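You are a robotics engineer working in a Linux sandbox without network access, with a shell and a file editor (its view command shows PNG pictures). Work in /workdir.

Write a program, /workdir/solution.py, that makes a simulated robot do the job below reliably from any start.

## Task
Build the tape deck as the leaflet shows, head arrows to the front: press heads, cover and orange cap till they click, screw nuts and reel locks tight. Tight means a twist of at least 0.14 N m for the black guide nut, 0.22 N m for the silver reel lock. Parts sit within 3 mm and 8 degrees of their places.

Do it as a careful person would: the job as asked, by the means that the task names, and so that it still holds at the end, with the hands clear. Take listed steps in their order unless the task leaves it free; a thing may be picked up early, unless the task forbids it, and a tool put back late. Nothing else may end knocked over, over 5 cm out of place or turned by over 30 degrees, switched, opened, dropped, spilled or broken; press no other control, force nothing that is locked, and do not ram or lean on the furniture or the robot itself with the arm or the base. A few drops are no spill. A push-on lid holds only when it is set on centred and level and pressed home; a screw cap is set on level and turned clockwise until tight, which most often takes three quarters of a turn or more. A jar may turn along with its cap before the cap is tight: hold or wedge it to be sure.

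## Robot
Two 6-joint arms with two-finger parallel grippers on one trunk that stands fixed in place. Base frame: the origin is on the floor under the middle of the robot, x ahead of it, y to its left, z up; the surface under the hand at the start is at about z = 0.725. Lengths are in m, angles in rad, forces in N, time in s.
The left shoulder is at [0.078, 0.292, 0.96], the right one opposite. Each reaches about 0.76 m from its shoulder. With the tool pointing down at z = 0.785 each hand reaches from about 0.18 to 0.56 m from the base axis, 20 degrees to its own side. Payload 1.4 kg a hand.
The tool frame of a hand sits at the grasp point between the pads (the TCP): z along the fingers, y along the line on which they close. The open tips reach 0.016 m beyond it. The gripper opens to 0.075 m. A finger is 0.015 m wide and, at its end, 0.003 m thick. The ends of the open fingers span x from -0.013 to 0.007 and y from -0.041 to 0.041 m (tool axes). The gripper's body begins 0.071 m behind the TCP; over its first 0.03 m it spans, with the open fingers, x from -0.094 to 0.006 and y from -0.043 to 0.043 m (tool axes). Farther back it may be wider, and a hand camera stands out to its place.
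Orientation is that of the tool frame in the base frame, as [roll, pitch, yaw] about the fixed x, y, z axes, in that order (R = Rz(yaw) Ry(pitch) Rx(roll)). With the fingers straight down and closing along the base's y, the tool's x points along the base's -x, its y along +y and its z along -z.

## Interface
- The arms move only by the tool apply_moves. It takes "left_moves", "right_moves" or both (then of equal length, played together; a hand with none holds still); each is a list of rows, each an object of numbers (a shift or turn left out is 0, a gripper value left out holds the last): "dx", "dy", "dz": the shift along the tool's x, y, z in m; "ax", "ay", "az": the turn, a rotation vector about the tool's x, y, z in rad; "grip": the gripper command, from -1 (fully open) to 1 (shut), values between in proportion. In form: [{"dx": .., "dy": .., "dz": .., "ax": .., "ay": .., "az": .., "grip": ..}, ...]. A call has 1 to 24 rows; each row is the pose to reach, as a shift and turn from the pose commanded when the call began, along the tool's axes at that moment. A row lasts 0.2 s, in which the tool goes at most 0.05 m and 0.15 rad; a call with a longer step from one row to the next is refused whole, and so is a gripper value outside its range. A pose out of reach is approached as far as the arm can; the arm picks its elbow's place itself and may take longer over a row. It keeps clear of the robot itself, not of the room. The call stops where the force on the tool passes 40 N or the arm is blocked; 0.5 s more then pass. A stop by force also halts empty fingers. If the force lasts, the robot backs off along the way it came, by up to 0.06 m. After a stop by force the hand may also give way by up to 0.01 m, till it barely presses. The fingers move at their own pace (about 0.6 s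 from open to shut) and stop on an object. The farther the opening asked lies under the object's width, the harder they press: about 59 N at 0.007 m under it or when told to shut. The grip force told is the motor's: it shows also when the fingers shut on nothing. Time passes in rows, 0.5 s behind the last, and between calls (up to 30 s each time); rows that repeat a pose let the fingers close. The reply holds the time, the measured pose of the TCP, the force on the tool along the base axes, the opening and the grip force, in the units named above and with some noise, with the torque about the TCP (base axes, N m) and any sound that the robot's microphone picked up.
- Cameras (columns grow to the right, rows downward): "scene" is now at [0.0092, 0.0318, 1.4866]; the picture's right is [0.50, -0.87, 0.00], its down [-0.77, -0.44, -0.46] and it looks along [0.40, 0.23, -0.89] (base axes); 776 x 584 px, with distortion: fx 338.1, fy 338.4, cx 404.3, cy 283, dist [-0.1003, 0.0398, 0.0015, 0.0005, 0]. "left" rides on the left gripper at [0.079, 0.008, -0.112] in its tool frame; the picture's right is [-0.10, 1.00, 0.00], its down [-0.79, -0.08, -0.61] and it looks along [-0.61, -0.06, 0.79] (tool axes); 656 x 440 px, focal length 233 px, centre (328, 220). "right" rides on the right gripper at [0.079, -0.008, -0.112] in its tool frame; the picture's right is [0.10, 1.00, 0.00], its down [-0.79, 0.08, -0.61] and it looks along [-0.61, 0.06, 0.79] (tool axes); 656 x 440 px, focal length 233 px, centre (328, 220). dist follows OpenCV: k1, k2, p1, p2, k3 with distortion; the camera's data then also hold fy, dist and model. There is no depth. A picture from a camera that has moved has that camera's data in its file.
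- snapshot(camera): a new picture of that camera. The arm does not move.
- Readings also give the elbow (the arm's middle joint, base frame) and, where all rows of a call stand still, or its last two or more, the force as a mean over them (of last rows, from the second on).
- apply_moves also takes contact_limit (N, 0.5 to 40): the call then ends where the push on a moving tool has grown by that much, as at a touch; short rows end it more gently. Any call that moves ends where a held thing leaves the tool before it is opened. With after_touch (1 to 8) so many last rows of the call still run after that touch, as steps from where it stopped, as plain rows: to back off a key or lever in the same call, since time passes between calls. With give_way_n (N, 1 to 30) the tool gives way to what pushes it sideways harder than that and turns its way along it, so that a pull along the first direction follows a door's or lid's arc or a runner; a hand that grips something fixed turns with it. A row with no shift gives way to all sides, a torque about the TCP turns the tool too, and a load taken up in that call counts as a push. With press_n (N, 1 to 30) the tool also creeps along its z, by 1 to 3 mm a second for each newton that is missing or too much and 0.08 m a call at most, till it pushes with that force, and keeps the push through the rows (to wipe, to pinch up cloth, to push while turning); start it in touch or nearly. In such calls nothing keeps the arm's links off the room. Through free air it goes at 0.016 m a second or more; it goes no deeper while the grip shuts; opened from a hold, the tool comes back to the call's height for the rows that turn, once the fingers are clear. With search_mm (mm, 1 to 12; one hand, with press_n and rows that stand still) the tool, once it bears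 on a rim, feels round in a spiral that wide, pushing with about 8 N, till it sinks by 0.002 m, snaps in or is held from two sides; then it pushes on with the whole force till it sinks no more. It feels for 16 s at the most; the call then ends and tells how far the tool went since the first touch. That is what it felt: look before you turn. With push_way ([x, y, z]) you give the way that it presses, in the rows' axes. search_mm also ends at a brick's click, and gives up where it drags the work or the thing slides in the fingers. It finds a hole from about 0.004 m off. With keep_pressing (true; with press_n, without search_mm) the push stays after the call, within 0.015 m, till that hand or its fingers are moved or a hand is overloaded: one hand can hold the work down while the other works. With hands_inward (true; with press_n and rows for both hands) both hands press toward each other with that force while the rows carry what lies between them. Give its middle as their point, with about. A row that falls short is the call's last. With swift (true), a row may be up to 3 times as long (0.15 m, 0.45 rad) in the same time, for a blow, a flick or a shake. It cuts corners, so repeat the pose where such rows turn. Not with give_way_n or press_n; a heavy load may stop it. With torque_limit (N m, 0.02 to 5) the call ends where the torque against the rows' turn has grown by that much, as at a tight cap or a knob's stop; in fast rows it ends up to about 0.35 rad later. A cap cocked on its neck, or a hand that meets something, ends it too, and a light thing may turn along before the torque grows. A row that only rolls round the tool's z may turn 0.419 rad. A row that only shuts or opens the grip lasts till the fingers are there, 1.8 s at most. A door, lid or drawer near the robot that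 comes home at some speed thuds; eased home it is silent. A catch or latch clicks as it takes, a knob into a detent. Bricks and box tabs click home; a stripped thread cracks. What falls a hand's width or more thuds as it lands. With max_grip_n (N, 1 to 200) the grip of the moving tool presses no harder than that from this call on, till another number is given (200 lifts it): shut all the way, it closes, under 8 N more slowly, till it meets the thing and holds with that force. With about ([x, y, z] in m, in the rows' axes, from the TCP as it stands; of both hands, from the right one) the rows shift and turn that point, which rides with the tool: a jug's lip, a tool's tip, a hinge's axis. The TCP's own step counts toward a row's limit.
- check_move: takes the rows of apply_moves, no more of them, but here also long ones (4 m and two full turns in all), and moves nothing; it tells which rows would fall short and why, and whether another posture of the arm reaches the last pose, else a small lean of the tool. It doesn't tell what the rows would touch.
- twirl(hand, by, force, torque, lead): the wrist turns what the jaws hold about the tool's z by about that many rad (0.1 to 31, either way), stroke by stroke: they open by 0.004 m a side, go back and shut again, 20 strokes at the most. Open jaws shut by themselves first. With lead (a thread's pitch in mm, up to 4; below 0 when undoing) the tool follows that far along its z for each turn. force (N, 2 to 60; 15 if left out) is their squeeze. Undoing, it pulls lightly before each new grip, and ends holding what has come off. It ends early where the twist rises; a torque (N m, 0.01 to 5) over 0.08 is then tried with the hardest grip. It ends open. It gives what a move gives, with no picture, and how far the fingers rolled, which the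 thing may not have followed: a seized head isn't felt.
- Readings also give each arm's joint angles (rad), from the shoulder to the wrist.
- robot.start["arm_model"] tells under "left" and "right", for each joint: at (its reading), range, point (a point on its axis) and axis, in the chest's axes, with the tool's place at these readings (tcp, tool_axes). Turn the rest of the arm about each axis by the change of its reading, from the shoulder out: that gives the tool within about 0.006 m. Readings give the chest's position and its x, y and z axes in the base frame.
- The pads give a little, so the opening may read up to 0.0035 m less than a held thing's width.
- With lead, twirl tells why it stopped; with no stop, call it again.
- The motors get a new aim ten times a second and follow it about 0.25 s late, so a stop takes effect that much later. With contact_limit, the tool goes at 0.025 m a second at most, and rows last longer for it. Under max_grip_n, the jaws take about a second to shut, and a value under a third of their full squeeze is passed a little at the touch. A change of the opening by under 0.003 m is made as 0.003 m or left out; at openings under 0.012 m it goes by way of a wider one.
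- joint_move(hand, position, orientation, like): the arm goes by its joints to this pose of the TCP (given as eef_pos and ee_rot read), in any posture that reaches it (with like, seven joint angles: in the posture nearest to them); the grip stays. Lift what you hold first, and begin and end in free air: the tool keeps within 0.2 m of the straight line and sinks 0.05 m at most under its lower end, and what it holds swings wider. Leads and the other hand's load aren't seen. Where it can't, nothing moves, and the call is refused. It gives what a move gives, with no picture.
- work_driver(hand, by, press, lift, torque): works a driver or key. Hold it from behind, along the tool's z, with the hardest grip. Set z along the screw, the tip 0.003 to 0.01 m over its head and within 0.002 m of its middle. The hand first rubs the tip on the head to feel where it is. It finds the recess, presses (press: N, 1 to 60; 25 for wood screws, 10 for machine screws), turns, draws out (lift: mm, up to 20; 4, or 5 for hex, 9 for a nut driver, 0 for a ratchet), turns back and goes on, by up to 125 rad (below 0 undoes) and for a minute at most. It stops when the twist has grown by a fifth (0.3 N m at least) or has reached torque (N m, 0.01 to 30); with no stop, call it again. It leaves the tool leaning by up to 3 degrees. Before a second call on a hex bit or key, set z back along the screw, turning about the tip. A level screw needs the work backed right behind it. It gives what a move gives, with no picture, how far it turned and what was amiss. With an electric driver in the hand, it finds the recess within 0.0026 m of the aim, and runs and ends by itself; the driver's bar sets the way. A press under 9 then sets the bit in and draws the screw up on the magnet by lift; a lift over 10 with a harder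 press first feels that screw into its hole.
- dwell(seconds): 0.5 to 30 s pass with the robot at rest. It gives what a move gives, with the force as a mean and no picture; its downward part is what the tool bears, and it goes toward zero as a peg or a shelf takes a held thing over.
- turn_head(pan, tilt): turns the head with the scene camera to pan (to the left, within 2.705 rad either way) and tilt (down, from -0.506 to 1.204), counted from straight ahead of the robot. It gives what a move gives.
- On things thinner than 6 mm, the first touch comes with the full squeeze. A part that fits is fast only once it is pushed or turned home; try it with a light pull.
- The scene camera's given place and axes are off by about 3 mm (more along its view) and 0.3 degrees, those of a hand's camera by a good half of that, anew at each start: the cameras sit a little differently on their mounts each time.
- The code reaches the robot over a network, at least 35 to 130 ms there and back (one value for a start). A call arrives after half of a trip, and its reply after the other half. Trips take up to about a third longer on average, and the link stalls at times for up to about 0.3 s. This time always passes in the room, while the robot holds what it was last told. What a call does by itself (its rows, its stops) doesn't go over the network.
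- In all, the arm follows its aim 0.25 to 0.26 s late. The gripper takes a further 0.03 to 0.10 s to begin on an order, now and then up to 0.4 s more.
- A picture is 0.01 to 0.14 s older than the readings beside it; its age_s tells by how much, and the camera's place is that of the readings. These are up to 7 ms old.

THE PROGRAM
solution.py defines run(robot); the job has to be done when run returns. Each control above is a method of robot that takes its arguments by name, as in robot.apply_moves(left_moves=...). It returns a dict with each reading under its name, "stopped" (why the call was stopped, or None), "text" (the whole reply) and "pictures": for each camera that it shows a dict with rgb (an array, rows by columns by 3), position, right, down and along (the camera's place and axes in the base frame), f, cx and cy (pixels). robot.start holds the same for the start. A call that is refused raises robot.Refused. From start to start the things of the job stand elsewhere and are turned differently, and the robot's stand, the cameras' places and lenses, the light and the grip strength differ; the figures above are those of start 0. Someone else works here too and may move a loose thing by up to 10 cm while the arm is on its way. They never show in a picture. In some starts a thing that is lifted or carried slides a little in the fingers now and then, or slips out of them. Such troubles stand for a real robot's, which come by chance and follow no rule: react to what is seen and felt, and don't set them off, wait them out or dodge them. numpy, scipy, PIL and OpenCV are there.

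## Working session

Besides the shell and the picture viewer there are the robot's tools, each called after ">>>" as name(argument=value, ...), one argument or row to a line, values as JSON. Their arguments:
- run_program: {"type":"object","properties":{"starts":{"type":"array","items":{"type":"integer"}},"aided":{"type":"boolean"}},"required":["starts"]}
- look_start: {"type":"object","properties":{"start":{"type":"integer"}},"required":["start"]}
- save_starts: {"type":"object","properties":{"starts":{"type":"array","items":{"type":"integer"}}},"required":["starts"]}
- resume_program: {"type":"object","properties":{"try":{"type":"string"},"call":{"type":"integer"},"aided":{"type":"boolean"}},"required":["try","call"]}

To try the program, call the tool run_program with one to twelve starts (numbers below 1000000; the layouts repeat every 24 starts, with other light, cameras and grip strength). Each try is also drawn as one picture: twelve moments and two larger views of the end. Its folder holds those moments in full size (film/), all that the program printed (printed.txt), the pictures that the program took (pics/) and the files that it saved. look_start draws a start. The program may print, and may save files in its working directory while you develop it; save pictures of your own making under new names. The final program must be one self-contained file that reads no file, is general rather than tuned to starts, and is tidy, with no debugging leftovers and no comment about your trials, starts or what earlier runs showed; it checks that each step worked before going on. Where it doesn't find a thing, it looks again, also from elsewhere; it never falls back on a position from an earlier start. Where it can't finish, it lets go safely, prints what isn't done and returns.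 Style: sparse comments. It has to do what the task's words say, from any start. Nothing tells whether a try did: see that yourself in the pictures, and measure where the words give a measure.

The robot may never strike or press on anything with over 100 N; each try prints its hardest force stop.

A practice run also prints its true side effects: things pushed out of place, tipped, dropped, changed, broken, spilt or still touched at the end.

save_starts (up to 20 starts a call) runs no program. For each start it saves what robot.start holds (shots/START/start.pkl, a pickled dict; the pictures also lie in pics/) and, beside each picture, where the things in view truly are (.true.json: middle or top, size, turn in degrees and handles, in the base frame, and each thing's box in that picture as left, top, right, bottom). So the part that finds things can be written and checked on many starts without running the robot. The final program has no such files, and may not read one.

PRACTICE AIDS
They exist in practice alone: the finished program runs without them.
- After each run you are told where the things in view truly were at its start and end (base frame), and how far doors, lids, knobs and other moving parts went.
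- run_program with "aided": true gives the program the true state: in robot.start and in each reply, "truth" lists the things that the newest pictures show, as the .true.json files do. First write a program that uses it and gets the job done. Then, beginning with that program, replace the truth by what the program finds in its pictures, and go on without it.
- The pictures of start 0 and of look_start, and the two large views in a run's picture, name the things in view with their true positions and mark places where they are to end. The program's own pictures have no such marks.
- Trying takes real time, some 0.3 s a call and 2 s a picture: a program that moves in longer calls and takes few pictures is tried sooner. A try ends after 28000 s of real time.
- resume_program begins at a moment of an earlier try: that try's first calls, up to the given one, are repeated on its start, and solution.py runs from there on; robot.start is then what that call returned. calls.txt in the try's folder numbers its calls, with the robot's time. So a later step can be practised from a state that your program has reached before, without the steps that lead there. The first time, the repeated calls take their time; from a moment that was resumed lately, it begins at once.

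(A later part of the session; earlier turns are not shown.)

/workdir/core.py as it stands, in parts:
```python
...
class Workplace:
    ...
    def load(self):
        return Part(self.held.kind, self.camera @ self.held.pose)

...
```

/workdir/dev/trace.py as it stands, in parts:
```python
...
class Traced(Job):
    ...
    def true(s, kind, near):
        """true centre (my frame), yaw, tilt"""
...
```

```bash
cd /workdir && cat dev/rec.py dev/trace.py dev/e4.py dev/o.sh dev/show.py dev/lg.py; ls runs
```

```text
# ---- dev recording
import pickle as _pk, time as _time
np.set_printoptions(suppress=True, precision=2, linewidth=220)
_out = open('out.txt', 'w')
LOG = []
class Rec:
    def __init__(s, robot):
        s.r = robot; s.start = robot.start; s.Refused = robot.Refused; s.n = 0; s.truth = {}; s.calls = []; s.last = None; s.pic = None; s.clock = 0
        s.note(robot.start)
    def note(s, r):
        if 'truth' in r and r['truth']: s.things = r['truth']
    def __getattr__(s, k):
        f = getattr(s.r, k)
        def g(**kw):
            r = f(**kw); s.n += 1; s.note(r); s.clock = r.get('clock', s.clock)
            s.calls.append((s.n, k, kw, {a: b for a, b in r.items() if a not in ('pictures', 'truth')}))
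            if k == 'snapshot':
                p = r['pictures'][kw['camera']]; s.pic = dict({a: b for a, b in p.items() if a != 'rgb'}, n=s.n, cam=kw['camera'])
            else:
                ex = {a: b for a, b in r.items() if a not in s.start and 'joints allow' not in a and 'mean force' not in a and a != 'truth'}
                if ex or r.get('stopped'): P('   !!', k, r.get('stopped'), ex)
            return r
        return g
R_ = None
def P(*a): print(R_.n if R_ else 0, *[round(float(x), 2) if isinstance(x, (float, np.floating)) else x for x in a], file=_out, flush=True)
def dump():
    _pk.dump(dict(log=LOG, calls=R_.calls, start={k: v for k, v in R_.start.items() if k != 'pictures'}), open('log.pkl', 'wb'))
_TAB={0: [0.2747, 0.1912, 1.0336, 0.3183, -0.1003, 0.9754], 1: [0.3115, 0.238, 0.9749, 0.2668, -0.061, 1.0151], 2: [0.2397, 0.487, 1.0292, 0.2569, -0.0906, 1.024], 3: [0.236, 0.4948, 0.9752, 0.2627, -0.0839, 1.0265], 4: [0.3073, 0.2484, 1.0272, 0.2702, -0.033, 0.9759], 5: [0.3197, 0.2322, 1.0042, 0.3138, -0.1122, 0.9754], 6: [0.2962, 0.2603, 1.0335, 0.2703, -0.0302, 1.0028], 7: [0.2296, 0.4999, 0.975, 0.2662, -0.0585, 0.9761], 8: [0.2381, 0.4885, 1.0052, 0.2661, -0.0619, 0.9752], 9: [0.2066, 0.5149, 0.9746, 0.3001, -0.3992, 0.9749], 10: [0.3252, 0.2249, 1.0121, 0.3187, -0.1002, 0.9755], 11: [0.1999, 0.5248, 1.0183, 0.2724, -0.0236, 0.9766], 12: [0.3162, 0.2362, 0.975, 0.2638, -0.0693, 0.9753], 13: [0.2288, 0.5001, 0.9747, 0.2703, -0.0343, 0.9758], 14: [0.2307, 0.4967, 0.9754, 0.2625, -0.0767, 0.9754], 15: [0.232, 0.498, 0.9751, 0.2701, -0.045, 0.9962], 16: [0.2414, 0.4852, 1.0075, 0.2565, -0.0952, 1.0226], 17: [0.232, 0.4999, 0.9756, 0.3191, -0.0966, 0.9757], 18: [0.1992, 0.5179, 1.0181, 0.2716, -0.0208, 0.9757], 19: [0.2391, 0.4929, 0.9743, 0.2573, -0.0828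, 1.014], 20: [0.2283, 0.496, 1.0054, 0.3192, -0.0985, 0.9756], 21: [0.2302, 0.4931, 1.0216, 0.3148, -0.1086, 0.9756], 22: [0.2077, 0.5133, 1.0268, 0.2715, -0.0252, 1.0003], 23: [0.2525, 0.4739, 0.9756, 0.3194, -0.0987, 0.9767]}
def layout(robot): return min(_TAB,key=lambda k:norm(np.array(_TAB[k])-np.r_[robot.start['left_eef_pos'],robot.start['right_eef_pos']]))

import traceback as _tb
def _u(e): return np.array(e) / [1, 1, 1, DEG, DEG, DEG]
class Traced(Job):
    tag = 'start'; step = None
    def true(s, kind, near):
        """true centre (my frame), yaw, tilt"""
        things = getattr(s.robot, 'things', None)
        if not things: return None
        for t in things:
            if 'deck' in t['name']: s.TD = spin(t['yaw'] * DEG, (t['centre'][0] * 1e3, t['centre'][1] * 1e3, t['centre'][2] * 1e3 + 3))
        if not hasattr(s, 'TD'): return None
        C = s.deck @ inv(s.TD); c = [(put(C, np.array(t['centre']) * 1e3), t) for t in things if t['name'] == kind.name]
        if not c: return None
        p, t = min(c, key=lambda x: norm(x[0] - near))
        return p, t['yaw'] * DEG + yaw_of(C), t['tilt']
    def err(s, part):
        t = s.true(part.kind, part.centre)
        if t is None: return ''
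        return f"true-est {(t[0] - part.centre).round(1)} yaw {wrap(t[1] - yaw_of(part.pose)) / DEG:.0f} tilt {t[2]}/{tilt_of(part.pose) / DEG:.0f}"
    def align(s):
        before = s.arm.pose; s.aligned = Job.align(s); fit = s.fit
        LOG.append(dict(tag=s.tag, pic=s.robot.pic, truth=getattr(s.robot, 'things', None), q=s.arm.q, tool=s.arm.pose, cam=s.camera, deck=s.deck, board=s.board, opening=s.arm.opening, hits=fit.hits, share=fit.share,
                        aligned=s.aligned, aim=s.arm.aim, gain=s.arm.gain, done=[LEAFLET.index(x) for x in s.done], step=s.step, held=s.held and (s.held.kind.name, s.held.pose)))
        P('   look', s.tag, fit.hits, fit.share, '' if s.aligned else 'NOT ALIGNED', twist(before, s.arm.pose)[:3])
        return s.aligned
    def survey(s, kinds, near=None):
        s.tag = 'survey'; Job.survey(s, kinds, near)
        P('SURVEY', [k.name for k in s.missing(kinds)], '; '.join(f"{p.kind.name} {p.score:.2f} {p.centre.round()} t{tilt_of(p.pose) / DEG:.0f}" for p in s.loose()))
    def inspect(s, part):
        s.tag = 'above'; r = Job.inspect(s, part)
        P(' inspect', r and f"{r.score:.2f} moved {(r.centre - part.centre).round(1)} {s.err(r)}", [(p.kind.name, round(float(p.score), 2)) for p in s.sightings if p.overlaps(part) and p is not r]); return r
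    def approach(s, step):
        r = part, take, place, direct = Job.approach(s, step); c = s.arm.calibration
        P(' plan', direct, part.centre.round(), 'pitch', np.arccos(-take.pose[2, 2]) / DEG, 'take', take.cost, take.opening, (c.reading(take.pose) / DEG).round(), 'place', place.cost, place.opening, (c.reading(place.pose) / DEG).round()); return r
    def pick(s, part, take):
        s.tag = 'pick'; Job.pick(s, part, take); P(' picked', s.arm.opening, 'tool-take', twist(take.pose, s.arm.pose)[:3])
    def watch_load(s, *a):
        old = s.load; Job.watch_load(s, *a); LOG[-1]['held'] = (s.held.kind.name, s.held.pose); LOG[-1]['taken'] = s.taken
        P('  load', s.held.score, 'change', (s.load.centre - old.centre).round(1), s.err(s.load), 'offset', s.offset(LEAFLET[s.step]).round(1) if s.tag == 'hover' else '')
    def line_up(s, step, turn, aside, *a):
        s.tag = 'hover'; Job.line_up(s, step, turn, aside, *a); s.aside = aside; P('  lead', s.arm.lead / DEG)
    def set_on(s, *a): s.tag = 'hover'; return Job.set_on(s, *a)
    def release(s, *a): s.tag = 'after'; return Job.release(s, *a)
    def peck(s, step, depth):
        d = Job.peck(s, step, depth); P(' PECK', s.aside.round(1), 'depth', d, 'offset', s.offset(step), 'F', s.arm.force)
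        if DEEP: s.peek('peck')
        return d
    def peek(s, tag):
        step = LEAFLET[s.step]; q = s.arm.q; v = s.arm.snapshot(); t = s.true(step.kind, s.seat(step)[:3, 3])
        LOG.append(dict(tag=tag, pic=s.robot.pic, truth=getattr(s.robot, 'things', None), q=s.arm.q, tool=s.arm.pose, cam=s.camera, deck=s.deck, board=s.board, opening=s.arm.opening, gain=s.arm.gain, done=[LEAFLET.index(x) for x in s.done], step=s.step, held=s.held and (s.held.kind.name, s.held.pose)))
        if t: P('   truth', tag, (t[0] - put(s.seat(step), step.kind.middle)).round(1), round(t[1] / DEG), t[2])
    def press(s, step, force):
        n = len(s.robot.calls); r = Job.press(s, step, force); P(' PRESS', force, [c[3]['left_contact_force'][2] for c in s.robot.calls[n:]], repr(s.arm.heard), s.offset(step)); return r
    def lower(s, step):
        Job.lower(s, step); P(' lowered', s.offset(step), s.arm.force)
    def stroked(s, step, stopped):
        P(' STROKE', bool(stopped), 'M', s.arm.torque, 'F', s.arm.force, 'heading', heading_of(s.arm.pose) / DEG, 'pads', put(s.arm.pose, (0, 0, 10)) - s.seat(step)[:3, 3], s.arm.opening, s.arm.heard)
        if DEEP: s.peek('stroke')
    def sitting(s, step):
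        s.tag = 'after'; p = Job.sitting(s, step); t = s.true(step.kind, p.centre)
        P(' SITS', step.kind.name, p.score, twist(s.seat(step), p.pose)[:3], 'truth', t and ((t[0] - put(s.seat(step), step.kind.middle)).round(1), round(wrap(t[1] - yaw_of(s.deck)) / DEG), t[2])); return p
    def mount(s, step):
        s.step = LEAFLET.index(step); P('==', s.step, step.kind.name, 'clock', s.robot.clock, 'cpu', _time.process_time()); Job.mount(s, step)
    def setback(s, e): P('SETBACK', e); print('setback', s.step, str(e)[:60])
DEEP = False
def traced(robot, job, body):
    global R_
    R_ = robot = Rec(robot)
    try: body(job(robot))
    except Exception: P(_tb.format_exc()); print(_tb.format_exc()[-500:])
    P('END', robot.clock, _time.process_time()); dump()

DEEP = True
class J(Traced):
    def tighten(s, step, foot):
        arm = s.arm; arm.heard = ''; n = len(s.robot.calls); h = heading_of(arm.pose)
        r = Job.tighten(s, step, foot)
        P('  TIGHTEN', r, wrap(h - heading_of(arm.pose)) / DEG, [c[3]['left_ft_torque'][2] for c in s.robot.calls[n:]])
        if r:
            s.peek('tight')
            for torque in np.arange(.5, 2.6, .2):
                arm.bear(foot, (1, 1), force=1, torque=torque); s.go()
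                P('  twist', torque, wrap(h - heading_of(arm.pose)) / DEG, arm.torque, arm.force, (arm.last - arm.linkage.angles(arm.read_pose(s.robot.calls[-1][3]))).round(3), arm.heard)
                if arm.heard: break
            s.peek('over')
        return r
def run(robot):
    def body(job):
        lay = layout(robot); P('layout', lay)
        first = {7: [0, 1, 2, 3], 12: [4, 5, 6], 0: [8, 10, 12], 1: [14, 16], 3: [4, 2, 5, 6], 2: [7, 9, 1], 6: [8, 10, 1], 11: [7, 8, 0, 1], 22: [7, 8, 9, 10]}[lay]
        job.orient(); job.survey(KINDS)
        for i in first:
            step = LEAFLET[i]
            for attempt in range(2):
                try: job.mount(step); break
                except Setback as e: job.setback(e); job.recover()
            job.todo.remove(step); job.done.append(step)
        job.arm.park(); job.go()
    traced(robot, J, body)
#!/bin/bash
# o.sh run_start [from-regex] : condensed log
sed -n "/${2:-==}/,\$p" /workdir/runs/$1/out.txt | grep -v "look \|truth stroke" | sed 's/  */ /g; s/\[ /[/g; s/ \]/]/g; s/true-est/t-e/; s/offset/off/' | cut -c1-${3:-150}
# show.py run n1 n2 ... : crops round the fingers, with the model's held part drawn in
import sys;sys.path.insert(0,'/workdir/dev')
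from lg import *
from core import *
K={k.name:k for k in KINDS}
def draw(e,parts=(),box=(248,180,408,300),z=3,gamma=.8):
    p=picture(e);v=View(p,e['cam']);im=np.uint8(255*(p['rgb']/255)**gamma)[::-1,::-1,::-1][box[1]:box[3],box[0]:box[2]];im=cv2.resize(im,None,fx=z,fy=z,interpolation=cv2.INTER_CUBIC)
    parts=list(parts)+([(K[e['held'][0]],e['cam']@e['held'][1])] if e.get('held') else [])
    for k,T in parts:
        ed=v.visible_edges(k.shape,T,gripper(e['opening']).at(e['tool']))
        for u in v.project(T,ed[:,:3])[0]: cv2.circle(im,tuple(np.int32(((np.array([655,439])-u-box[:2]+.5)*z-.5).round())),1,(255,0,255),-1)
    cv2.putText(im,f"{e['pic']['n']} {e['tag']}",(4,14),0,.5,(0,255,255),1);return im
if __name__=='__main__':
    ims=[];box=(248,180,408,300);z=3
    for a in sys.argv[1:]:
        if a=='wide': box=(128,110,528,410);z=1.2
        elif a=='full': box=(0,0,656,440);z=.75
        elif a=='near': box=(248,180,408,300);z=3
        elif '_' in a: L=load(a)
        else: ims.append(draw(min(L['log'],key=lambda e:abs(e['pic']['n']-int(a))),box=box,z=z))
    mont(ims,'/workdir/v/a.png',3)
import pickle,cv2,numpy as np,sys,glob,os
sys.path.insert(0,'/workdir')
from mont import mont
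np.set_printoptions(suppress=True,precision=2,linewidth=200)
def rundir(r): return sorted(glob.glob(f'/workdir/runs/{r}*'),key=len)[0]
def load(r):
    d=rundir(r);L=pickle.load(open(d+'/log.pkl','rb'))
    F=sorted((f for f in os.listdir(d+'/pics') if f.endswith('png') and not f.startswith('000')),key=lambda f:int(f.split('_')[0]))
    sn=[c[0] for c in L['calls'] if c[1]=='snapshot']
    if len(F)!=len(sn): print('pics',len(F),len(sn))
    M=dict(zip(sn,F))
    for e in L['log']: e['file']=d+'/pics/'+M.get(e['pic']['n'],'')
    return L
def picture(e):
    p=dict(e['pic']);p['rgb']=cv2.imread(e['file'])[...,::-1].copy();return p
def crop(e,box=(248,190,408,310),z=3,txt=True):
    im=picture(e)['rgb'][::-1,::-1,::-1][box[1]:box[3],box[0]:box[2]];im=cv2.resize(im,None,fx=z,fy=z,interpolation=cv2.INTER_CUBIC)
    if txt: cv2.putText(im,f"{e['pic']['n']} {e['tag']}",(4,14),0,.5,(0,255,255),1)
    return im
002_start1
004_start0
005_start7
006_start0
006_start12
006_start7
007_start7
008_start7
009_start7
010_start0
010_start1
010_start10
010_start12
010_start13
010_start19
010_start9
011_start0
011_start1
011_start12
011_start13
011_start2
011_start3
011_start7
011_start9
012_start2
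013_start0
013_start1
013_start2
013_start3
```

```bash
cd /workdir && dev/o.sh 013_start0 "==" 170 | head -150
```

```text
25 == 8 brass spacer clock 76.5 cpu 26.2
27 inspect 0.78 moved [0.5 -1.5 -0.1] t-e [2.7 4.3 2.] yaw -128 tilt 0/0 []
27 plan True [318. -5. 730.] pitch 0.03 take 17.71 32.0 [-50. 51. -3. -49. -3. -7.] place 35.14 32.0 [-22. 46. -11. -37. -4. -5.]
32 load 0.39 change [0.3 -0.4 0.] t-e [2.2 4. 1.] yaw -129 tilt 0/0 off 
32 picked 13.3 tool-take [0.03 0.87 0.59]
34 load 0.56 change [-0. 0. -0.1] t-e [-2. 0.6 2.9] yaw -129 tilt 1/0 off [0.7 1.5 61.1]
36 load 0.41 change [0.1 0. -0.] t-e [-1.3 1.3 2.1] yaw -129 tilt 1/1 off [-1.2 1.8 38.9]
38 load 0.38 change [-0. 0. -0.] t-e [-2. 0.7 2.3] yaw -129 tilt 1/1 off [0.5 -0.7 39.7]
40 load 0.53 change [-0. -0. 0.] t-e [-2. 1.3 2.5] yaw -129 tilt 1/1 off [0.5 -0.2 40.5]
40 lead [-0.1 0.4 -0.28 0.17 -0.25 -0.16]
41 PECK [0. 0. 0.] depth 13.01 off [1.89 -1.54 21.99] F [0.1 -1. 1.2]
42 truth peck [-0.7 0. 25.] -100 1
43 lowered [1.87 -1.64 -2.78] [-0.1 -0.6 0.9]
45 SITS brass spacer 0.47 [-0.09 -0.24 1.29] truth (array([-0., 0., 0.]), -10, 0)
45 == 10 guide roller clock 115.8 cpu 28.17
47 inspect None [('rubber pinch roller', 0.59), ('brass spacer', 0.36)]
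49 inspect 0.44 moved [2.5 0.4 0.3] t-e [1.2 4.9 1.1] yaw 176 tilt 0/0 [('black erase head', 0.36), ('guide roller', 0.36)]
49 plan True [304. -76. 735.] pitch 0.12 take 19.09 44.0 [-56. 61. -23. -40. -4. -0.] place 31.82 44.0 [-22. 46. -12. -36. -4. -5.]
54 load 0.21 change [0.5 -0.2 0.1] t-e [1. 3.7 -0.3] yaw 175 tilt 0/0 off 
54 picked 24.8 tool-take [-1.82 -0.37 1.23]
56 load 0.27 change [-0. 0.2 -0.3] t-e [-0.9 -0. 1.9] yaw 175 tilt 0/0 off [1.6 1.1 47.1]
58 load 0.4 change [0. 0.1 -0.1] t-e [-1.3 0.5 1.5] yaw 175 tilt 1/1 off [-0.4 1.6 27.5]
60 load 0.39 change [-0. -0. 0.] t-e [-0.6 -0.2 1.5] yaw 175 tilt 1/1 off [-0.9 -0.8 30.5]
62 load 0.41 change [0. 0. -0.1] t-e [-0.6 0.5 2.] yaw 175 tilt 1/1 off [1.1 -0.5 33.]
64 load 0.38 change [0. -0. 0.2] t-e [-0.6 0.1 1.9] yaw 175 tilt 1/1 off [0. -0.1 30.1]
64 lead [-0.05 0.46 -0.13 0.02 -0.34 -0.34]
65 PECK [0. 0. 0.] depth 13.38 off [1.15 -0.5 11.62] F [1. -0.3 0.7]
66 truth peck [0.2 0. 14.] -155 1
67 lowered [1.37 -0.45 -1.94] [-0.9 0.8 2.3]
69 SITS guide roller 0.49 [0. -0.07 0.46] truth (array([0., 0., 0.]), -65, 0)
69 == 12 black guide nut clock 155.8 cpu 31.2
71 inspect 0.89 moved [-1. -0.7 -1.2] t-e [1.6 4.7 2.3] yaw -90 tilt 0/0 []
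71 plan True [393. -58. 743.] pitch 0.01 take 26.77 43.0 [-50. 66. -36. -32. -3. -51.] place 33.98 43.0 [-22. 44. -14. -32. -4. -5.]
81 SETBACK the fingers have missed it
82 == 12 black guide nut clock 184.9 cpu 31.91
84 inspect 0.77 moved [0.2 -0.4 -0.9] t-e [1.3 5.1 3.2] yaw -90 tilt 0/0 []
84 plan True [393. -58. 742.] pitch 0.01 take 27.54 43.0 [-51. 63. -30. -35. -3. -66.] place 33.97 43.0 [-22. 44. -14. -32. -4. -5.]
92 load 0.52 change [-0.3 -0.5 0.2] t-e [2.1 3.8 2.7] yaw -91 tilt 0/0 off 
92 picked 24.8 tool-take [-3.91 1.9 0.68]
94 load 0.45 change [0.1 0.1 -0.1] t-e [-2. 1. 3.4] yaw -91 tilt 1/1 off [-0.5 -0.9 32.1]
96 load 0.46 change [0. -0.1 -0.] t-e [-2.3 1.8 3.5] yaw -91 tilt 1/1 off [2.6 6.3 13.]
98 load 0.48 change [-0. 0. 0.] t-e [-1.9 1.9 3.5] yaw -91 tilt 1/1 off [2.2 5.2 14.]
100 load 0.43 change [0. -0.1 0.1] t-e [-1.4 1.6 4.1] yaw -91 tilt 1/1 off [1.7 3.4 13.4]
102 load 0.47 change [0. 0. -0.1] t-e [-2.3 1.2 3.9] yaw -91 tilt 1/1 off [3.7 3.8 17.6]
104 load 0.45 change [-0. -0.1 0.1] t-e [-1.6 1.4 3.7] yaw -91 tilt 1/1 off [2.9 4.6 14.8]
104 lead [-0.16 0.45 0.01 -0.07 -0.24 -0.41]
105 PECK [2.6 4.3 0.] depth 4.15 off [2.91 4.37 4.85] F [2.8 -1.2 3.4]
106 truth peck [0.2 6. 8.5] -1 1
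108 load 0.39 change [-2.3 1.5 -0.] t-e [0.5 0.6 0.1] yaw -91 tilt 1/1 off [-3.3 2.5 14.4]
110 load 0.44 change [0.1 -0. 0.] t-e [0.4 0.2 -0.] yaw -91 tilt 1/1 off [0.8 -0.2 15.5]
112 load 0.45 change [-0. -0. -0.] t-e [0.3 0.1 -0.8] yaw -91 tilt 1/1 off [0.9 -0.1 15.3]
114 load 0.39 change [0. -0. -0.] t-e [0.2 0. -0.6] yaw -91 tilt 1/1 off [0. 0. 14.1]
114 lead [-0.16 0.48 -0.19 0.01 -0.37 -0.27]
115 PECK [0. 0. 0.] depth 2.92 off [0.6 -0.78 6.08] F [3.3 -0.3 3.6]
116 truth peck [0.1 0. 6.5] -1 0
117 STROKE False M [-0.12 -0.22 0.08] F [0.1 -0.6 2.2] heading -142.73 pads [-1.15 -1.89 10.21] 25.0 
124 STROKE False M [-0.12 0. 0.06] F [-5.5 1.7 0.7] heading -123.12 pads [0.43 -1.65 8.38] 25.0 
131 STROKE False M [0.03 0.1 0.05] F [4.9 -2.7 1.9] heading -123.05 pads [0.48 -1.42 8.04] 24.6 
138 STROKE False M [-0.14 0.2 0.07] F [5.5 -2.4 2.1] heading -122.87 pads [0.32 -2.55 8.43] 24.6 
145 STROKE False M [-0.09 -0.02 0.05] F [2.5 -2.8 1.8] heading -122.47 pads [1.05 -0.89 8.88] 24.9 
152 STROKE False M [-0.06 -0.03 0.09] F [2.8 -1.1 2.8] heading -122.57 pads [0.1 -2.21 8.69] 25.0 
159 STROKE False M [-0.17 -0.03 0.06] F [-4.8 2.2 0.9] heading -122.76 pads [0.53 -1.01 8.92] 24.4 
166 STROKE False M [-0.14 0.02 0.06] F [4.9 -3. 1.6] heading -122.88 pads [0.69 -1.36 7.88] 24.6 
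173 STROKE False M [-0.1 -0.08 0.07] F [-3.2 1.9 0.4] heading -122.9 pads [0.65 -1.58 8.05] 25.0 
180 STROKE False M [-0.12 -0.03 0.07] F [-4.5 2.5 0.8] heading -122.87 pads [0.54 -1.52 8.7] 25.0 
187 STROKE False M [-0.09 -0.02 0.05] F [0.7 -0.6 1.9] heading -122.69 pads [0.58 -0.98 8.37] 24.4 
193 !! apply_moves stopped in row 21 (left hand): the torque grew by the amount asked; the commanded pose is now the measured one {'stopped in row 21 (left hand)': 'the t
193 STROKE True M [0.05 0.14 -0.15] F [-3.2 1.2 0.8] heading -91.38 pads [0.29 -1.16 9.25] 24.6 
206 TIGHTEN False 7.12 [0.15, 0.13, 0.19, 0.11, 0.17, 0.22, 0.19, 0.2, 0.22, 0.24, 0.23, 0.24]
210 !! apply_moves stopped in row 3 (left hand): the torque grew by the amount asked; the commanded pose is now the measured one {'stopped in row 3 (left hand)': 'the tor
210 STROKE True M [-0.06 -0.08 -0.19] F [3.3 -0.2 1.4] heading 64.04 pads [0.73 -0.57 8.64] 24.8 
223 TIGHTEN False 7.12 [0.08, 0.09, 0.17, 0.15, 0.13, 0.09, 0.12, 0.16, 0.14, 0.07, 0.19, 0.2]
227 !! apply_moves stopped in row 3 (left hand): the torque grew by the amount asked; the commanded pose is now the measured one {'stopped in row 3 (left hand)': 'the tor
227 STROKE True M [0.07 0.05 -0.22] F [3.4 -0.9 1.6] heading 54.66 pads [1.04 -0.23 8.75] 24.4 
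240 TIGHTEN False 7.58 [0.14, 0.17, 0.22, 0.17, 0.25, 0.21, 0.25, 0.21, 0.19, 0.27, 0.27, 0.27]
244 !! apply_moves stopped in row 2 (left hand): the torque grew by the amount asked; the commanded pose is now the measured one {'stopped in row 2 (left hand)': 'the tor
244 STROKE True M [0.07 -0.02 -0.22] F [5.9 -0.7 1.6] heading 65.32 pads [0.15 -1.51 7.42] 25.0 
257 TIGHTEN True 4.69 [0.07, 0.22, 0.2, 0.19, 0.24, 0.24, 0.24, 0.29, 0.23, 0.25, 0.34, 0.4]
258 truth tight [0. 0. 0.5] -1 0
259 twist 0.5 4.8 [0.16 0.5 0.2] [2.8 -0.8 1.6] [-0.01 0.01 0. 0. 0. -0.05] 
260 twist 0.7 5.11 [0.07 0.47 0.32] [3.4 0.4 2.] [-0.01 0.01 0.01 -0. -0. -0.07] 
261 twist 0.9 6.69 [0.17 0.53 0.39] [2.8 -1.2 2.] [-0.01 0.01 0. 0.01 0. -0.07] 
262 twist 1.1 9.72 [0.16 0.66 0.29] [2.9 0.2 1.8] [-0.01 0.01 0. 0.01 0. -0.06] 
263 twist 1.3 14.78 [0.23 0.64 0.16] [2.4 0.2 0.8] [-0.01 0.01 0. 0.01 -0.01 -0.05] 
264 twist 1.5 21.08 [0.25 0.47 0.26] [2. 0.5 1.3] [-0.01 0.01 0.01 0.02 -0.03 -0.06] 
265 twist 1.7 26.82 [0.28 0.46 0.6] [2.6 0.8 1.2] [-0.01 0.01 0.01 0.01 -0.03 -0.09] 
266 twist 1.9 34.91 [0.36 0.39 0.44] [2. -1. 1.1] [-0.01 0.01 0. 0.01 -0.03 -0.07] 
267 twist 2.1 46.25 [0.4 0.4 0.19] [0.1 1.9 1.7] [-0.01 0.01 0.01 0.02 -0.03 -0.04] 
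268 twist 2.3 56.66 [0.16 0.14 0.61] [0.6 1.4 1.6] [-0.01 0.01 0. 0.02 -0.04 -0.07] 
269 twist 2.5 69.83 [-0.05 0.04 0.38] [2.5 2.1 2.1] [-0.02 0. 0.01 0.01 -0.03 -0.05] 
270 truth over [0. 0. 0.5] -1 0
272 SITS black guide nut 0.65 [-0.04 0.06 -0.15] truth (array([0. , 0. , 0.5]), 89, 0)
273 END 519.6 35.81
```

View /workdir/start0/pics/000_scene.png

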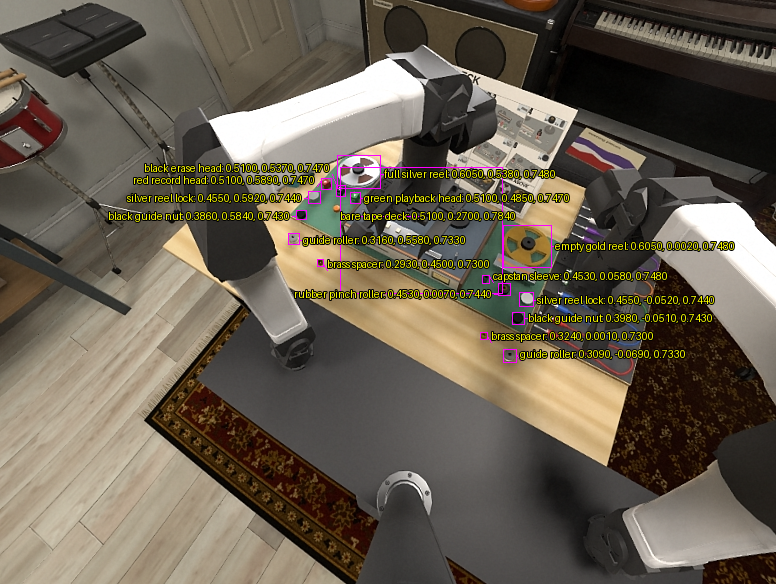

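```bash
cd /workdir && dev/o.sh 013_start1 "==" 140 | grep -v " load \| lead" | head -90; python - <<'E'
import pickle
for r,n in (('013_start0',81),('013_start3',39)):
    L=pickle.load(open(f'/workdir/runs/{r}/log.pkl','rb'))
    for c in L['calls'][n-4:n+1]:
        print(r,c[0],c[1],{k:v for k,v in c[2].items() if 'moves' not in k},len(c[2].get('left_moves',[])),c[3].get('left_finger_gap'),c[3].get('left_gripper_force'),c[3].get('clock'))
E
```

```text
19 == 14 empty gold reel clock 51.5 cpu 15.38
22 inspect 0.83 moved [-2.8 -1.1 0.5] t-e [1.2 3.4 -3.9] yaw -90 tilt 0/0 [('capstan sleeve', 0.38)]
22 plan True [605. 0. 752.] pitch 35.14 take 31.03 54.0 [-28. 74. -52. -55. -1. -0.] place 31.18 54.0 [-12. 39. 2. -73. -1. -1.]
27 picked 35.0 tool-take [-0.5 0.54 -1.38]
38 PECK [0. 0. 0.] depth 11.87 off [-0.98 -0.58 20.13] F [-0.2 1. 0.4]
39 truth peck [0.1 -1. 19.] -75 1
40 lowered [-1.35 -0.43 1.92] [0.3 0.5 4.2]
42 SITS empty gold reel 0.59 [-0.18 0.01 1.82] truth (array([0., 0., 0.]), 15, 0)
42 == 16 silver reel lock clock 87.6 cpu 16.86
44 inspect 0.80 moved [-0.6 2.1 1.8] t-e [0.1 2.8 -2.2] yaw -90 tilt 0/0 []
44 plan True [456. -53. 746.] pitch 20.06 take 25.27 49.0 [-42. 63. -32. -49. 4. 12.] place 34.41 49.0 [-13. 51. -28. -41. -1. -1.]
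49 picked 30.8 tool-take [0.18 0.69 -1.23]
62 PECK [1.3 4.8 0.] depth -1.31 off [2.06 4.48 11.31] F [2.3 0.1 3.]
63 truth peck [3. 4. 9.] -75 1
68 PECK [0. 0. 0.] depth 1.82 off [0.82 -0.95 8.18] F [2.7 0.4 3.5]
69 truth peck [0. 0. 8.] -75 0
70 STROKE False M [0.02 0.14 0.07] F [-4.3 0.7 0.6] heading -91.59 pads [1.78 -0.47 19.72] 31.0 
75 STROKE False M [0.08 0.26 0.12] F [10.6 -1.8 2.6] heading -91.45 pads [1.25 -0.58 12.35] 30.6 
80 STROKE False M [0.09 0.36 0.12] F [14.8 -2. 2.5] heading -91.71 pads [1.07 1.24 12.23] 30.4 
85 STROKE False M [0.02 0.26 0.11] F [-14.3 1.6 0.7] heading -91.92 pads [1.35 -0.92 11.26] 30.8 
90 STROKE False M [0. 0.16 0.1] F [-5.7 0. 0.7] heading -92.01 pads [-0.55 0.26 8.09] 31.0 
95 STROKE False M [-0.01 0.24 0.11] F [5.3 -1.3 1.4] heading -91.99 pads [-0.09 0.24 8.53] 30.6 
100 STROKE False M [0.05 0.19 0.13] F [-1.3 0.4 1.4] heading -91.89 pads [0.51 0.04 10.27] 30.8 
105 STROKE False M [0.1 0.17 0.13] F [-13.3 1.3 -0.6] heading -91.99 pads [1.66 0.35 10.92] 31.0 
110 STROKE False M [0.02 0.03 0.09] F [-14.1 2.5 0.2] heading -91.9 pads [-1.64 -0.04 9.1] 30.4 
115 STROKE False M [0.01 0.12 0.11] F [-0.4 -0.2 0.2] heading -91.87 pads [-2.09 0.18 8.89] 30.4 
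120 STROKE False M [0.09 -0.06 0.09] F [-17.5 2. -0.4] heading -91.6 pads [0.43 1.07 10.49] 31.0 
125 STROKE False M [0.07 0. 0.12] F [-13.9 2. 0.8] heading -92.01 pads [1.36 0.12 12.32] 30.8 
130 STROKE False M [-0.01 0.22 0.12] F [-12.3 1.8 -0.4] heading -92.17 pads [-2.02 0.97 7.68] 30.1 
135 STROKE False M [0.06 -0.23 0.11] F [-15.1 2.5 0.7] heading -92.05 pads [1.82 -0.27 11.78] 30.8 
140 !! apply_moves stopped in row 3 (left hand): the torque grew by the amount asked; the commanded pose is now the measured one {'stopped i
140 STROKE True M [-0.02 0.05 -0.09] F [4.2 -1.7 -0.8] heading 50.46 pads [1.46 0.12 11.96] 30.8 
153 TIGHTEN False 7.81 [0.14, 0.18, 0.19, 0.22, 0.24, 0.21, 0.2, 0.28, 0.25, 0.22, 0.3, 0.3]
157 !! apply_moves stopped in row 2 (left hand): the torque grew by the amount asked; the commanded pose is now the measured one {'stopped i
157 STROKE True M [0.01 -0.01 -0.03] F [-10.2 2. -1.2] heading 66.0 pads [0.73 -2.38 21.15] 25.7 
162 !! apply_moves stopped in row 3 (left hand): the torque grew by the amount asked; the commanded pose is now the measured one {'stopped i
162 STROKE True M [-0.07 -0.12 -0.31] F [-16.9 6.1 -3.4] heading 63.88 pads [3.41 3.69 7.6] 30.8 
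175 TIGHTEN False 7.34 [0.04, 0.1, 0.15, 0.15, 0.17, 0.12, 0.14, 0.08, 0.19, 0.16, 0.2, 0.35]
179 !! apply_moves stopped in row 4 (left hand): the torque grew by the amount asked; the commanded pose is now the measured one {'stopped i
179 STROKE True M [-0.05 0.05 -0.15] F [-7.5 2.6 -3.5] heading 53.98 pads [-0.17 -1.84 16.82] 29.9 
192 TIGHTEN False 7.67 [0.07, 0.17, 0.23, 0.32, 0.23, 0.31, 0.29, 0.3, 0.18, 0.21, 0.27, 0.25]
195 SETBACK it has come off its thread
196 == 16 silver reel lock clock 372.1 cpu 20.25
198 inspect 0.89 moved [1. -2.9 1.] t-e [-1.4 0.2 -1.4] yaw -90 tilt 0/0 []
198 plan True [457. 593. 745.] pitch 15.02 take 20.17 49.0 [36. 58. -22. -49. -1. -4.] place 40.47 49.0 [-13. 58. -42. -29. -0. -1.]
206 picked 30.8 tool-take [1.3 0.55 1.84]
221 PECK [1.2 4.8 0.] depth -5.95 off [1.34 4.06 15.95] F [6.7 -1.1 5.9]
222 truth peck [0. 0. 0.] -85 0
235 PECK [0. 0. 0.] depth -4.14 off [0.1 -1.02 14.14] F [3.6 -0.1 4.2]
236 truth peck [0. 0. -0.] -85 0
239 PECK [0. 0. 0.] depth -4.22 off [0.34 -0.64 14.22] F [4.5 -0.7 4.9]
240 truth peck [0. 0. 0.] -85 0
253 PECK [1.2 -0.3 0.] depth -4.42 off [0.69 -0.92 14.42] F [5.2 -0.8 6.1]
254 truth peck [0. 0. 0.] -85 0
259 PECK [-1.2 0.3 0.] depth -4.56 off [0.38 0.15 14.56] F [2.2 0.5 6.4]
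260 truth peck [0. 0. 0.] -85 0
267 PECK [0.3 1.2 0.] depth -4.11 off [1.03 0.71 14.11] F [3.1 -1. 5.9]
268 truth peck [0. 0. 0.] -85 0
277 PECK [-0.3 -1.2 0.] depth -4.07 off [-0.9 -2.74 14.07] F [8.3 -1.7 6.3]
278 truth peck [0. 0. -0.] -85 0
291 PECK [0. 0. 0.] depth -5.06 off [-0.04 -0.94 15.06] F [6.9 -0.6 5.3]
292 truth peck [-0. 0. 0.] -85 0
295 PECK [2.3 -0.6 0.] depth -4.55 off [3.09 -0.92 14.55] F [3.7 0.1 5.7]
296 truth peck [-0. 0. 0.] -85 0
307 PECK [-2.3 0.6 0.] depth -4.27 off [-2.55 -0.55 14.27] F [7.6 -1.7 6.4]
308 truth peck [0. 0. 0.] -85 0
308 SETBACK it does not go on
312 inspect 0.73 moved [7.7 -2.1 -1.2] t-e [-0.7 2.1 2.8] yaw -178 tilt 0/0 []
314 END 522.9 26.23
013_start0 78 apply_moves {} 11 0.0437 0.1 176.6
013_start0 79 apply_moves {} 13 0.0437 0.0 180.0
013_start0 80 snapshot {'camera': 'left'} 0 None None None
013_start0 81 apply_moves {'max_grip_n': 200} 5 0.0 43.3 182.2
013_start0 82 apply_moves {} 9 0.04 0.0 184.9
013_start3 36 apply_moves {} 11 0.03 0.0 104.3
013_start3 37 apply_moves {} 13 0.0303 0.5 107.5
013_start3 38 snapshot {'camera': 'left'} 0 None None None
013_start3 39 apply_moves {'max_grip_n': 200} 5 0.0 41.0 109.6
013_start3 40 apply_moves {} 9 0.04 0.0 112.4
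```

```bash
cd /workdir && dev/o.sh 013_start3 "== 6" 150 | grep -v " lead" | head -70
```

```text
193 == 6 orange roller cap clock 337.7 cpu 43.09
195 inspect 0.73 moved [-4.5 -5.8 -0.1] []
195 plan True [453. 511. 743.] pitch 0.03 take 22.56 37.0 [29. 65. -35. -29. -2. 5.] place 34.97 37.0 [-13. 41. -6. -33. -2. 2.]
200 load 0.28 change [0.3 -0.1 -0.] off 
200 picked 17.8 tool-take [0.39 -2.22 -0.89]
202 load 0.3 change [-0.1 -0. -0.4] off [1.3 -0.4 35.3]
204 load 0.31 change [0. -0. 0.2] off [-1.3 -0.1 11.8]
206 load 0.25 change [0. -0. -0.] off [0.6 0.2 13.9]
208 load 0.29 change [0. -0. 0.] off [-0.5 0.2 14.1]
210 load 0.27 change [-0. 0. -0.] off [0.2 -0.8 13.4]
212 load 0.26 change [0. -0. 0.] off [-0.5 0.9 14.8]
214 load 0.27 change [-0. -0. 0.] off [0.5 -0.5 14.7]
215 PECK [0. 0. 0.] depth 6.61 off [0.66 -0.85 1.39] F [0.4 0.2 1.4]
221 PRESS (14, 20, 26, 32) [13.8, 20.7, 26.0, 32.1, 3.8] '' [0.64 0.15 -1.08]
223 load 0.32 change [-0. 0.1 -0.1] off [-0.5 -0.2 10.4]
225 load 0.24 change [0. -0. -0.] off [1.7 -0.6 17.4]
227 load 0.26 change [-0. 0. -0.] off [-0.7 0.6 13.5]
229 load 0.27 change [-0. 0. 0.] off [0. -0.5 14.1]
230 PECK [0. 0. 0.] depth 3.78 off [0.58 -0.51 4.22] F [3.5 -0.9 3.]
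236 PRESS (14, 20, 26, 32) [12.7, 19.7, 25.6, 30.6, 3.4] '' [0.86 0.34 -0.88]
237 !! apply_moves None {'heard': 'snap'}
238 load 0.28 change [-2.5 0.6 -0.] off [-1.8 0.1 2.5]
239 !! apply_moves None {'heard': 'pop'}
240 load 0.3 change [0.1 -0.1 0.] off [1.8 0.3 25.1]
242 load 0.29 change [-0.1 0.1 -0.] off [0.5 -0.5 13.8]
244 load 0.22 change [-0. -0. 0.] off [1.3 0.4 14.4]
246 load 0.23 change [0. -0. 0.] off [2.3 -0.3 15.]
248 load 0.28 change [0. -0. -0.] off [1.8 -1.3 13.1]
249 PECK [1.2 -0.3 0.] depth -2.0 off [0.76 -1.5 10.] F [1.8 1. 4.4]
251 !! apply_moves None {'heard': 'snap'}
252 PRESS (14, 20) [10.3, 0.1] 'snap' [-1.08 0.58 2.27]
254 SITS orange roller cap 0.18 [-0.09 -0.02 0.66] truth None
255 END 419.1 45.86
```

```bash
cd /workdir && python dev/show.py 013_start3 200 214 223 238 254 013_start0 47 49 54 58 && python - <<'E'
import pickle,glob,json
L=pickle.load(open('/workdir/runs/013_start3/log.pkl','rb'))
print(sorted({t['name'] for e in L['log'] for t in (e['truth'] or [])}))
n=set()
for f in glob.glob('/workdir/shots/*/pics/*.true.json')+glob.glob('/workdir/shots/*/*.true.json'):
    d=json.load(open(f)); d=d if isinstance(d,list) else d.get('things',d)
    n|={t['name'] for t in d}
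print(n)
for c in L['calls'][214:222]+L['calls'][229:240]+L['calls'][248:253]:
    if c[1]=='apply_moves': r=c[3]; print(c[0],r['left_eef_pos'],r['left_ee_rot'],r['left_contact_force'],r['left_finger_gap'],r.get('heard'))
E
```

```text
['bare tape deck', 'black erase head', 'black guide nut', 'brass spacer', 'capstan sleeve', 'empty gold reel', 'full silver reel', 'green playback head', 'guide roller', 'red record head', 'rubber pinch roller', 'silver reel lock']
{'full silver reel', 'guide roller', 'brass spacer', 'head cover', 'empty gold reel', 'rubber pinch roller', 'capstan sleeve', 'red record head', 'black guide nut', 'black erase head', 'bare tape deck', 'silver reel lock', 'green playback head'}
215 [0.4216, 0.2063, 0.83] [-3.098, -0.047, 2.95] [0.4, 0.2, 1.4] 0.0178 None
217 [0.4219, 0.207, 0.8262] [-3.105, -0.046, 2.951] [0.3, 0.4, 13.8] 0.0178 None
218 [0.4218, 0.2075, 0.8255] [-3.108, -0.047, 2.949] [0.1, -0.6, 20.7] 0.0178 None
219 [0.4209, 0.208, 0.8245] [-3.11, -0.049, 2.949] [2.5, 0.3, 26.0] 0.0178 None
220 [0.4187, 0.2087, 0.8213] [-3.114, -0.056, 2.948] [1.7, -0.9, 32.1] 0.0178 None
221 [0.4216, 0.2073, 0.8272] [-3.108, -0.042, 2.949] [8.0, -1.5, 3.8] 0.0178 None
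222 [0.4202, 0.2065, 0.8394] [-3.105, -0.059, 2.951] [1.9, -0.4, 1.0] 0.0178 None
230 [0.4216, 0.2064, 0.8329] [-3.1, -0.049, 2.952] [3.5, -0.9, 3.0] 0.0178 None
232 [0.422, 0.2071, 0.8261] [-3.105, -0.051, 2.949] [1.9, -0.2, 12.7] 0.0178 None
233 [0.4221, 0.2075, 0.8257] [-3.107, -0.052, 2.949] [-2.7, 1.4, 19.7] 0.0178 None
234 [0.422, 0.2079, 0.8252] [-3.11, -0.054, 2.95] [-2.0, 0.9, 25.6] 0.0178 None
235 [0.4189, 0.2088, 0.8206] [-3.114, -0.068, 2.949] [-0.2, -0.1, 30.6] 0.0178 None
236 [0.4219, 0.2073, 0.8273] [-3.108, -0.052, 2.95] [7.1, -2.1, 3.4] 0.0178 None
237 [0.4206, 0.2067, 0.8279] [-3.1, -0.058, 2.95] [-0.8, 1.0, -3.0] 0.0174 snap
239 [0.425, 0.2066, 0.8502] [-3.1, -0.043, 2.951] [1.0, -0.2, 0.1] 0.0174 pop
249 [0.424, 0.2049, 0.8343] [-3.098, -0.056, 2.944] [1.8, 1.0, 4.4] 0.0174 None
251 [0.4225, 0.2068, 0.8263] [-3.109, -0.065, 2.944] [-2.4, 2.0, 10.3] 0.0174 snap
252 [0.4224, 0.2069, 0.8274] [-3.107, -0.065, 2.944] [1.5, 0.7, 0.1] 0.0174 None
253 [0.4206, 0.2067, 0.8681] [-3.107, -0.073, 2.944] [-0.5, 1.3, -1.1] 0.0374 None
```

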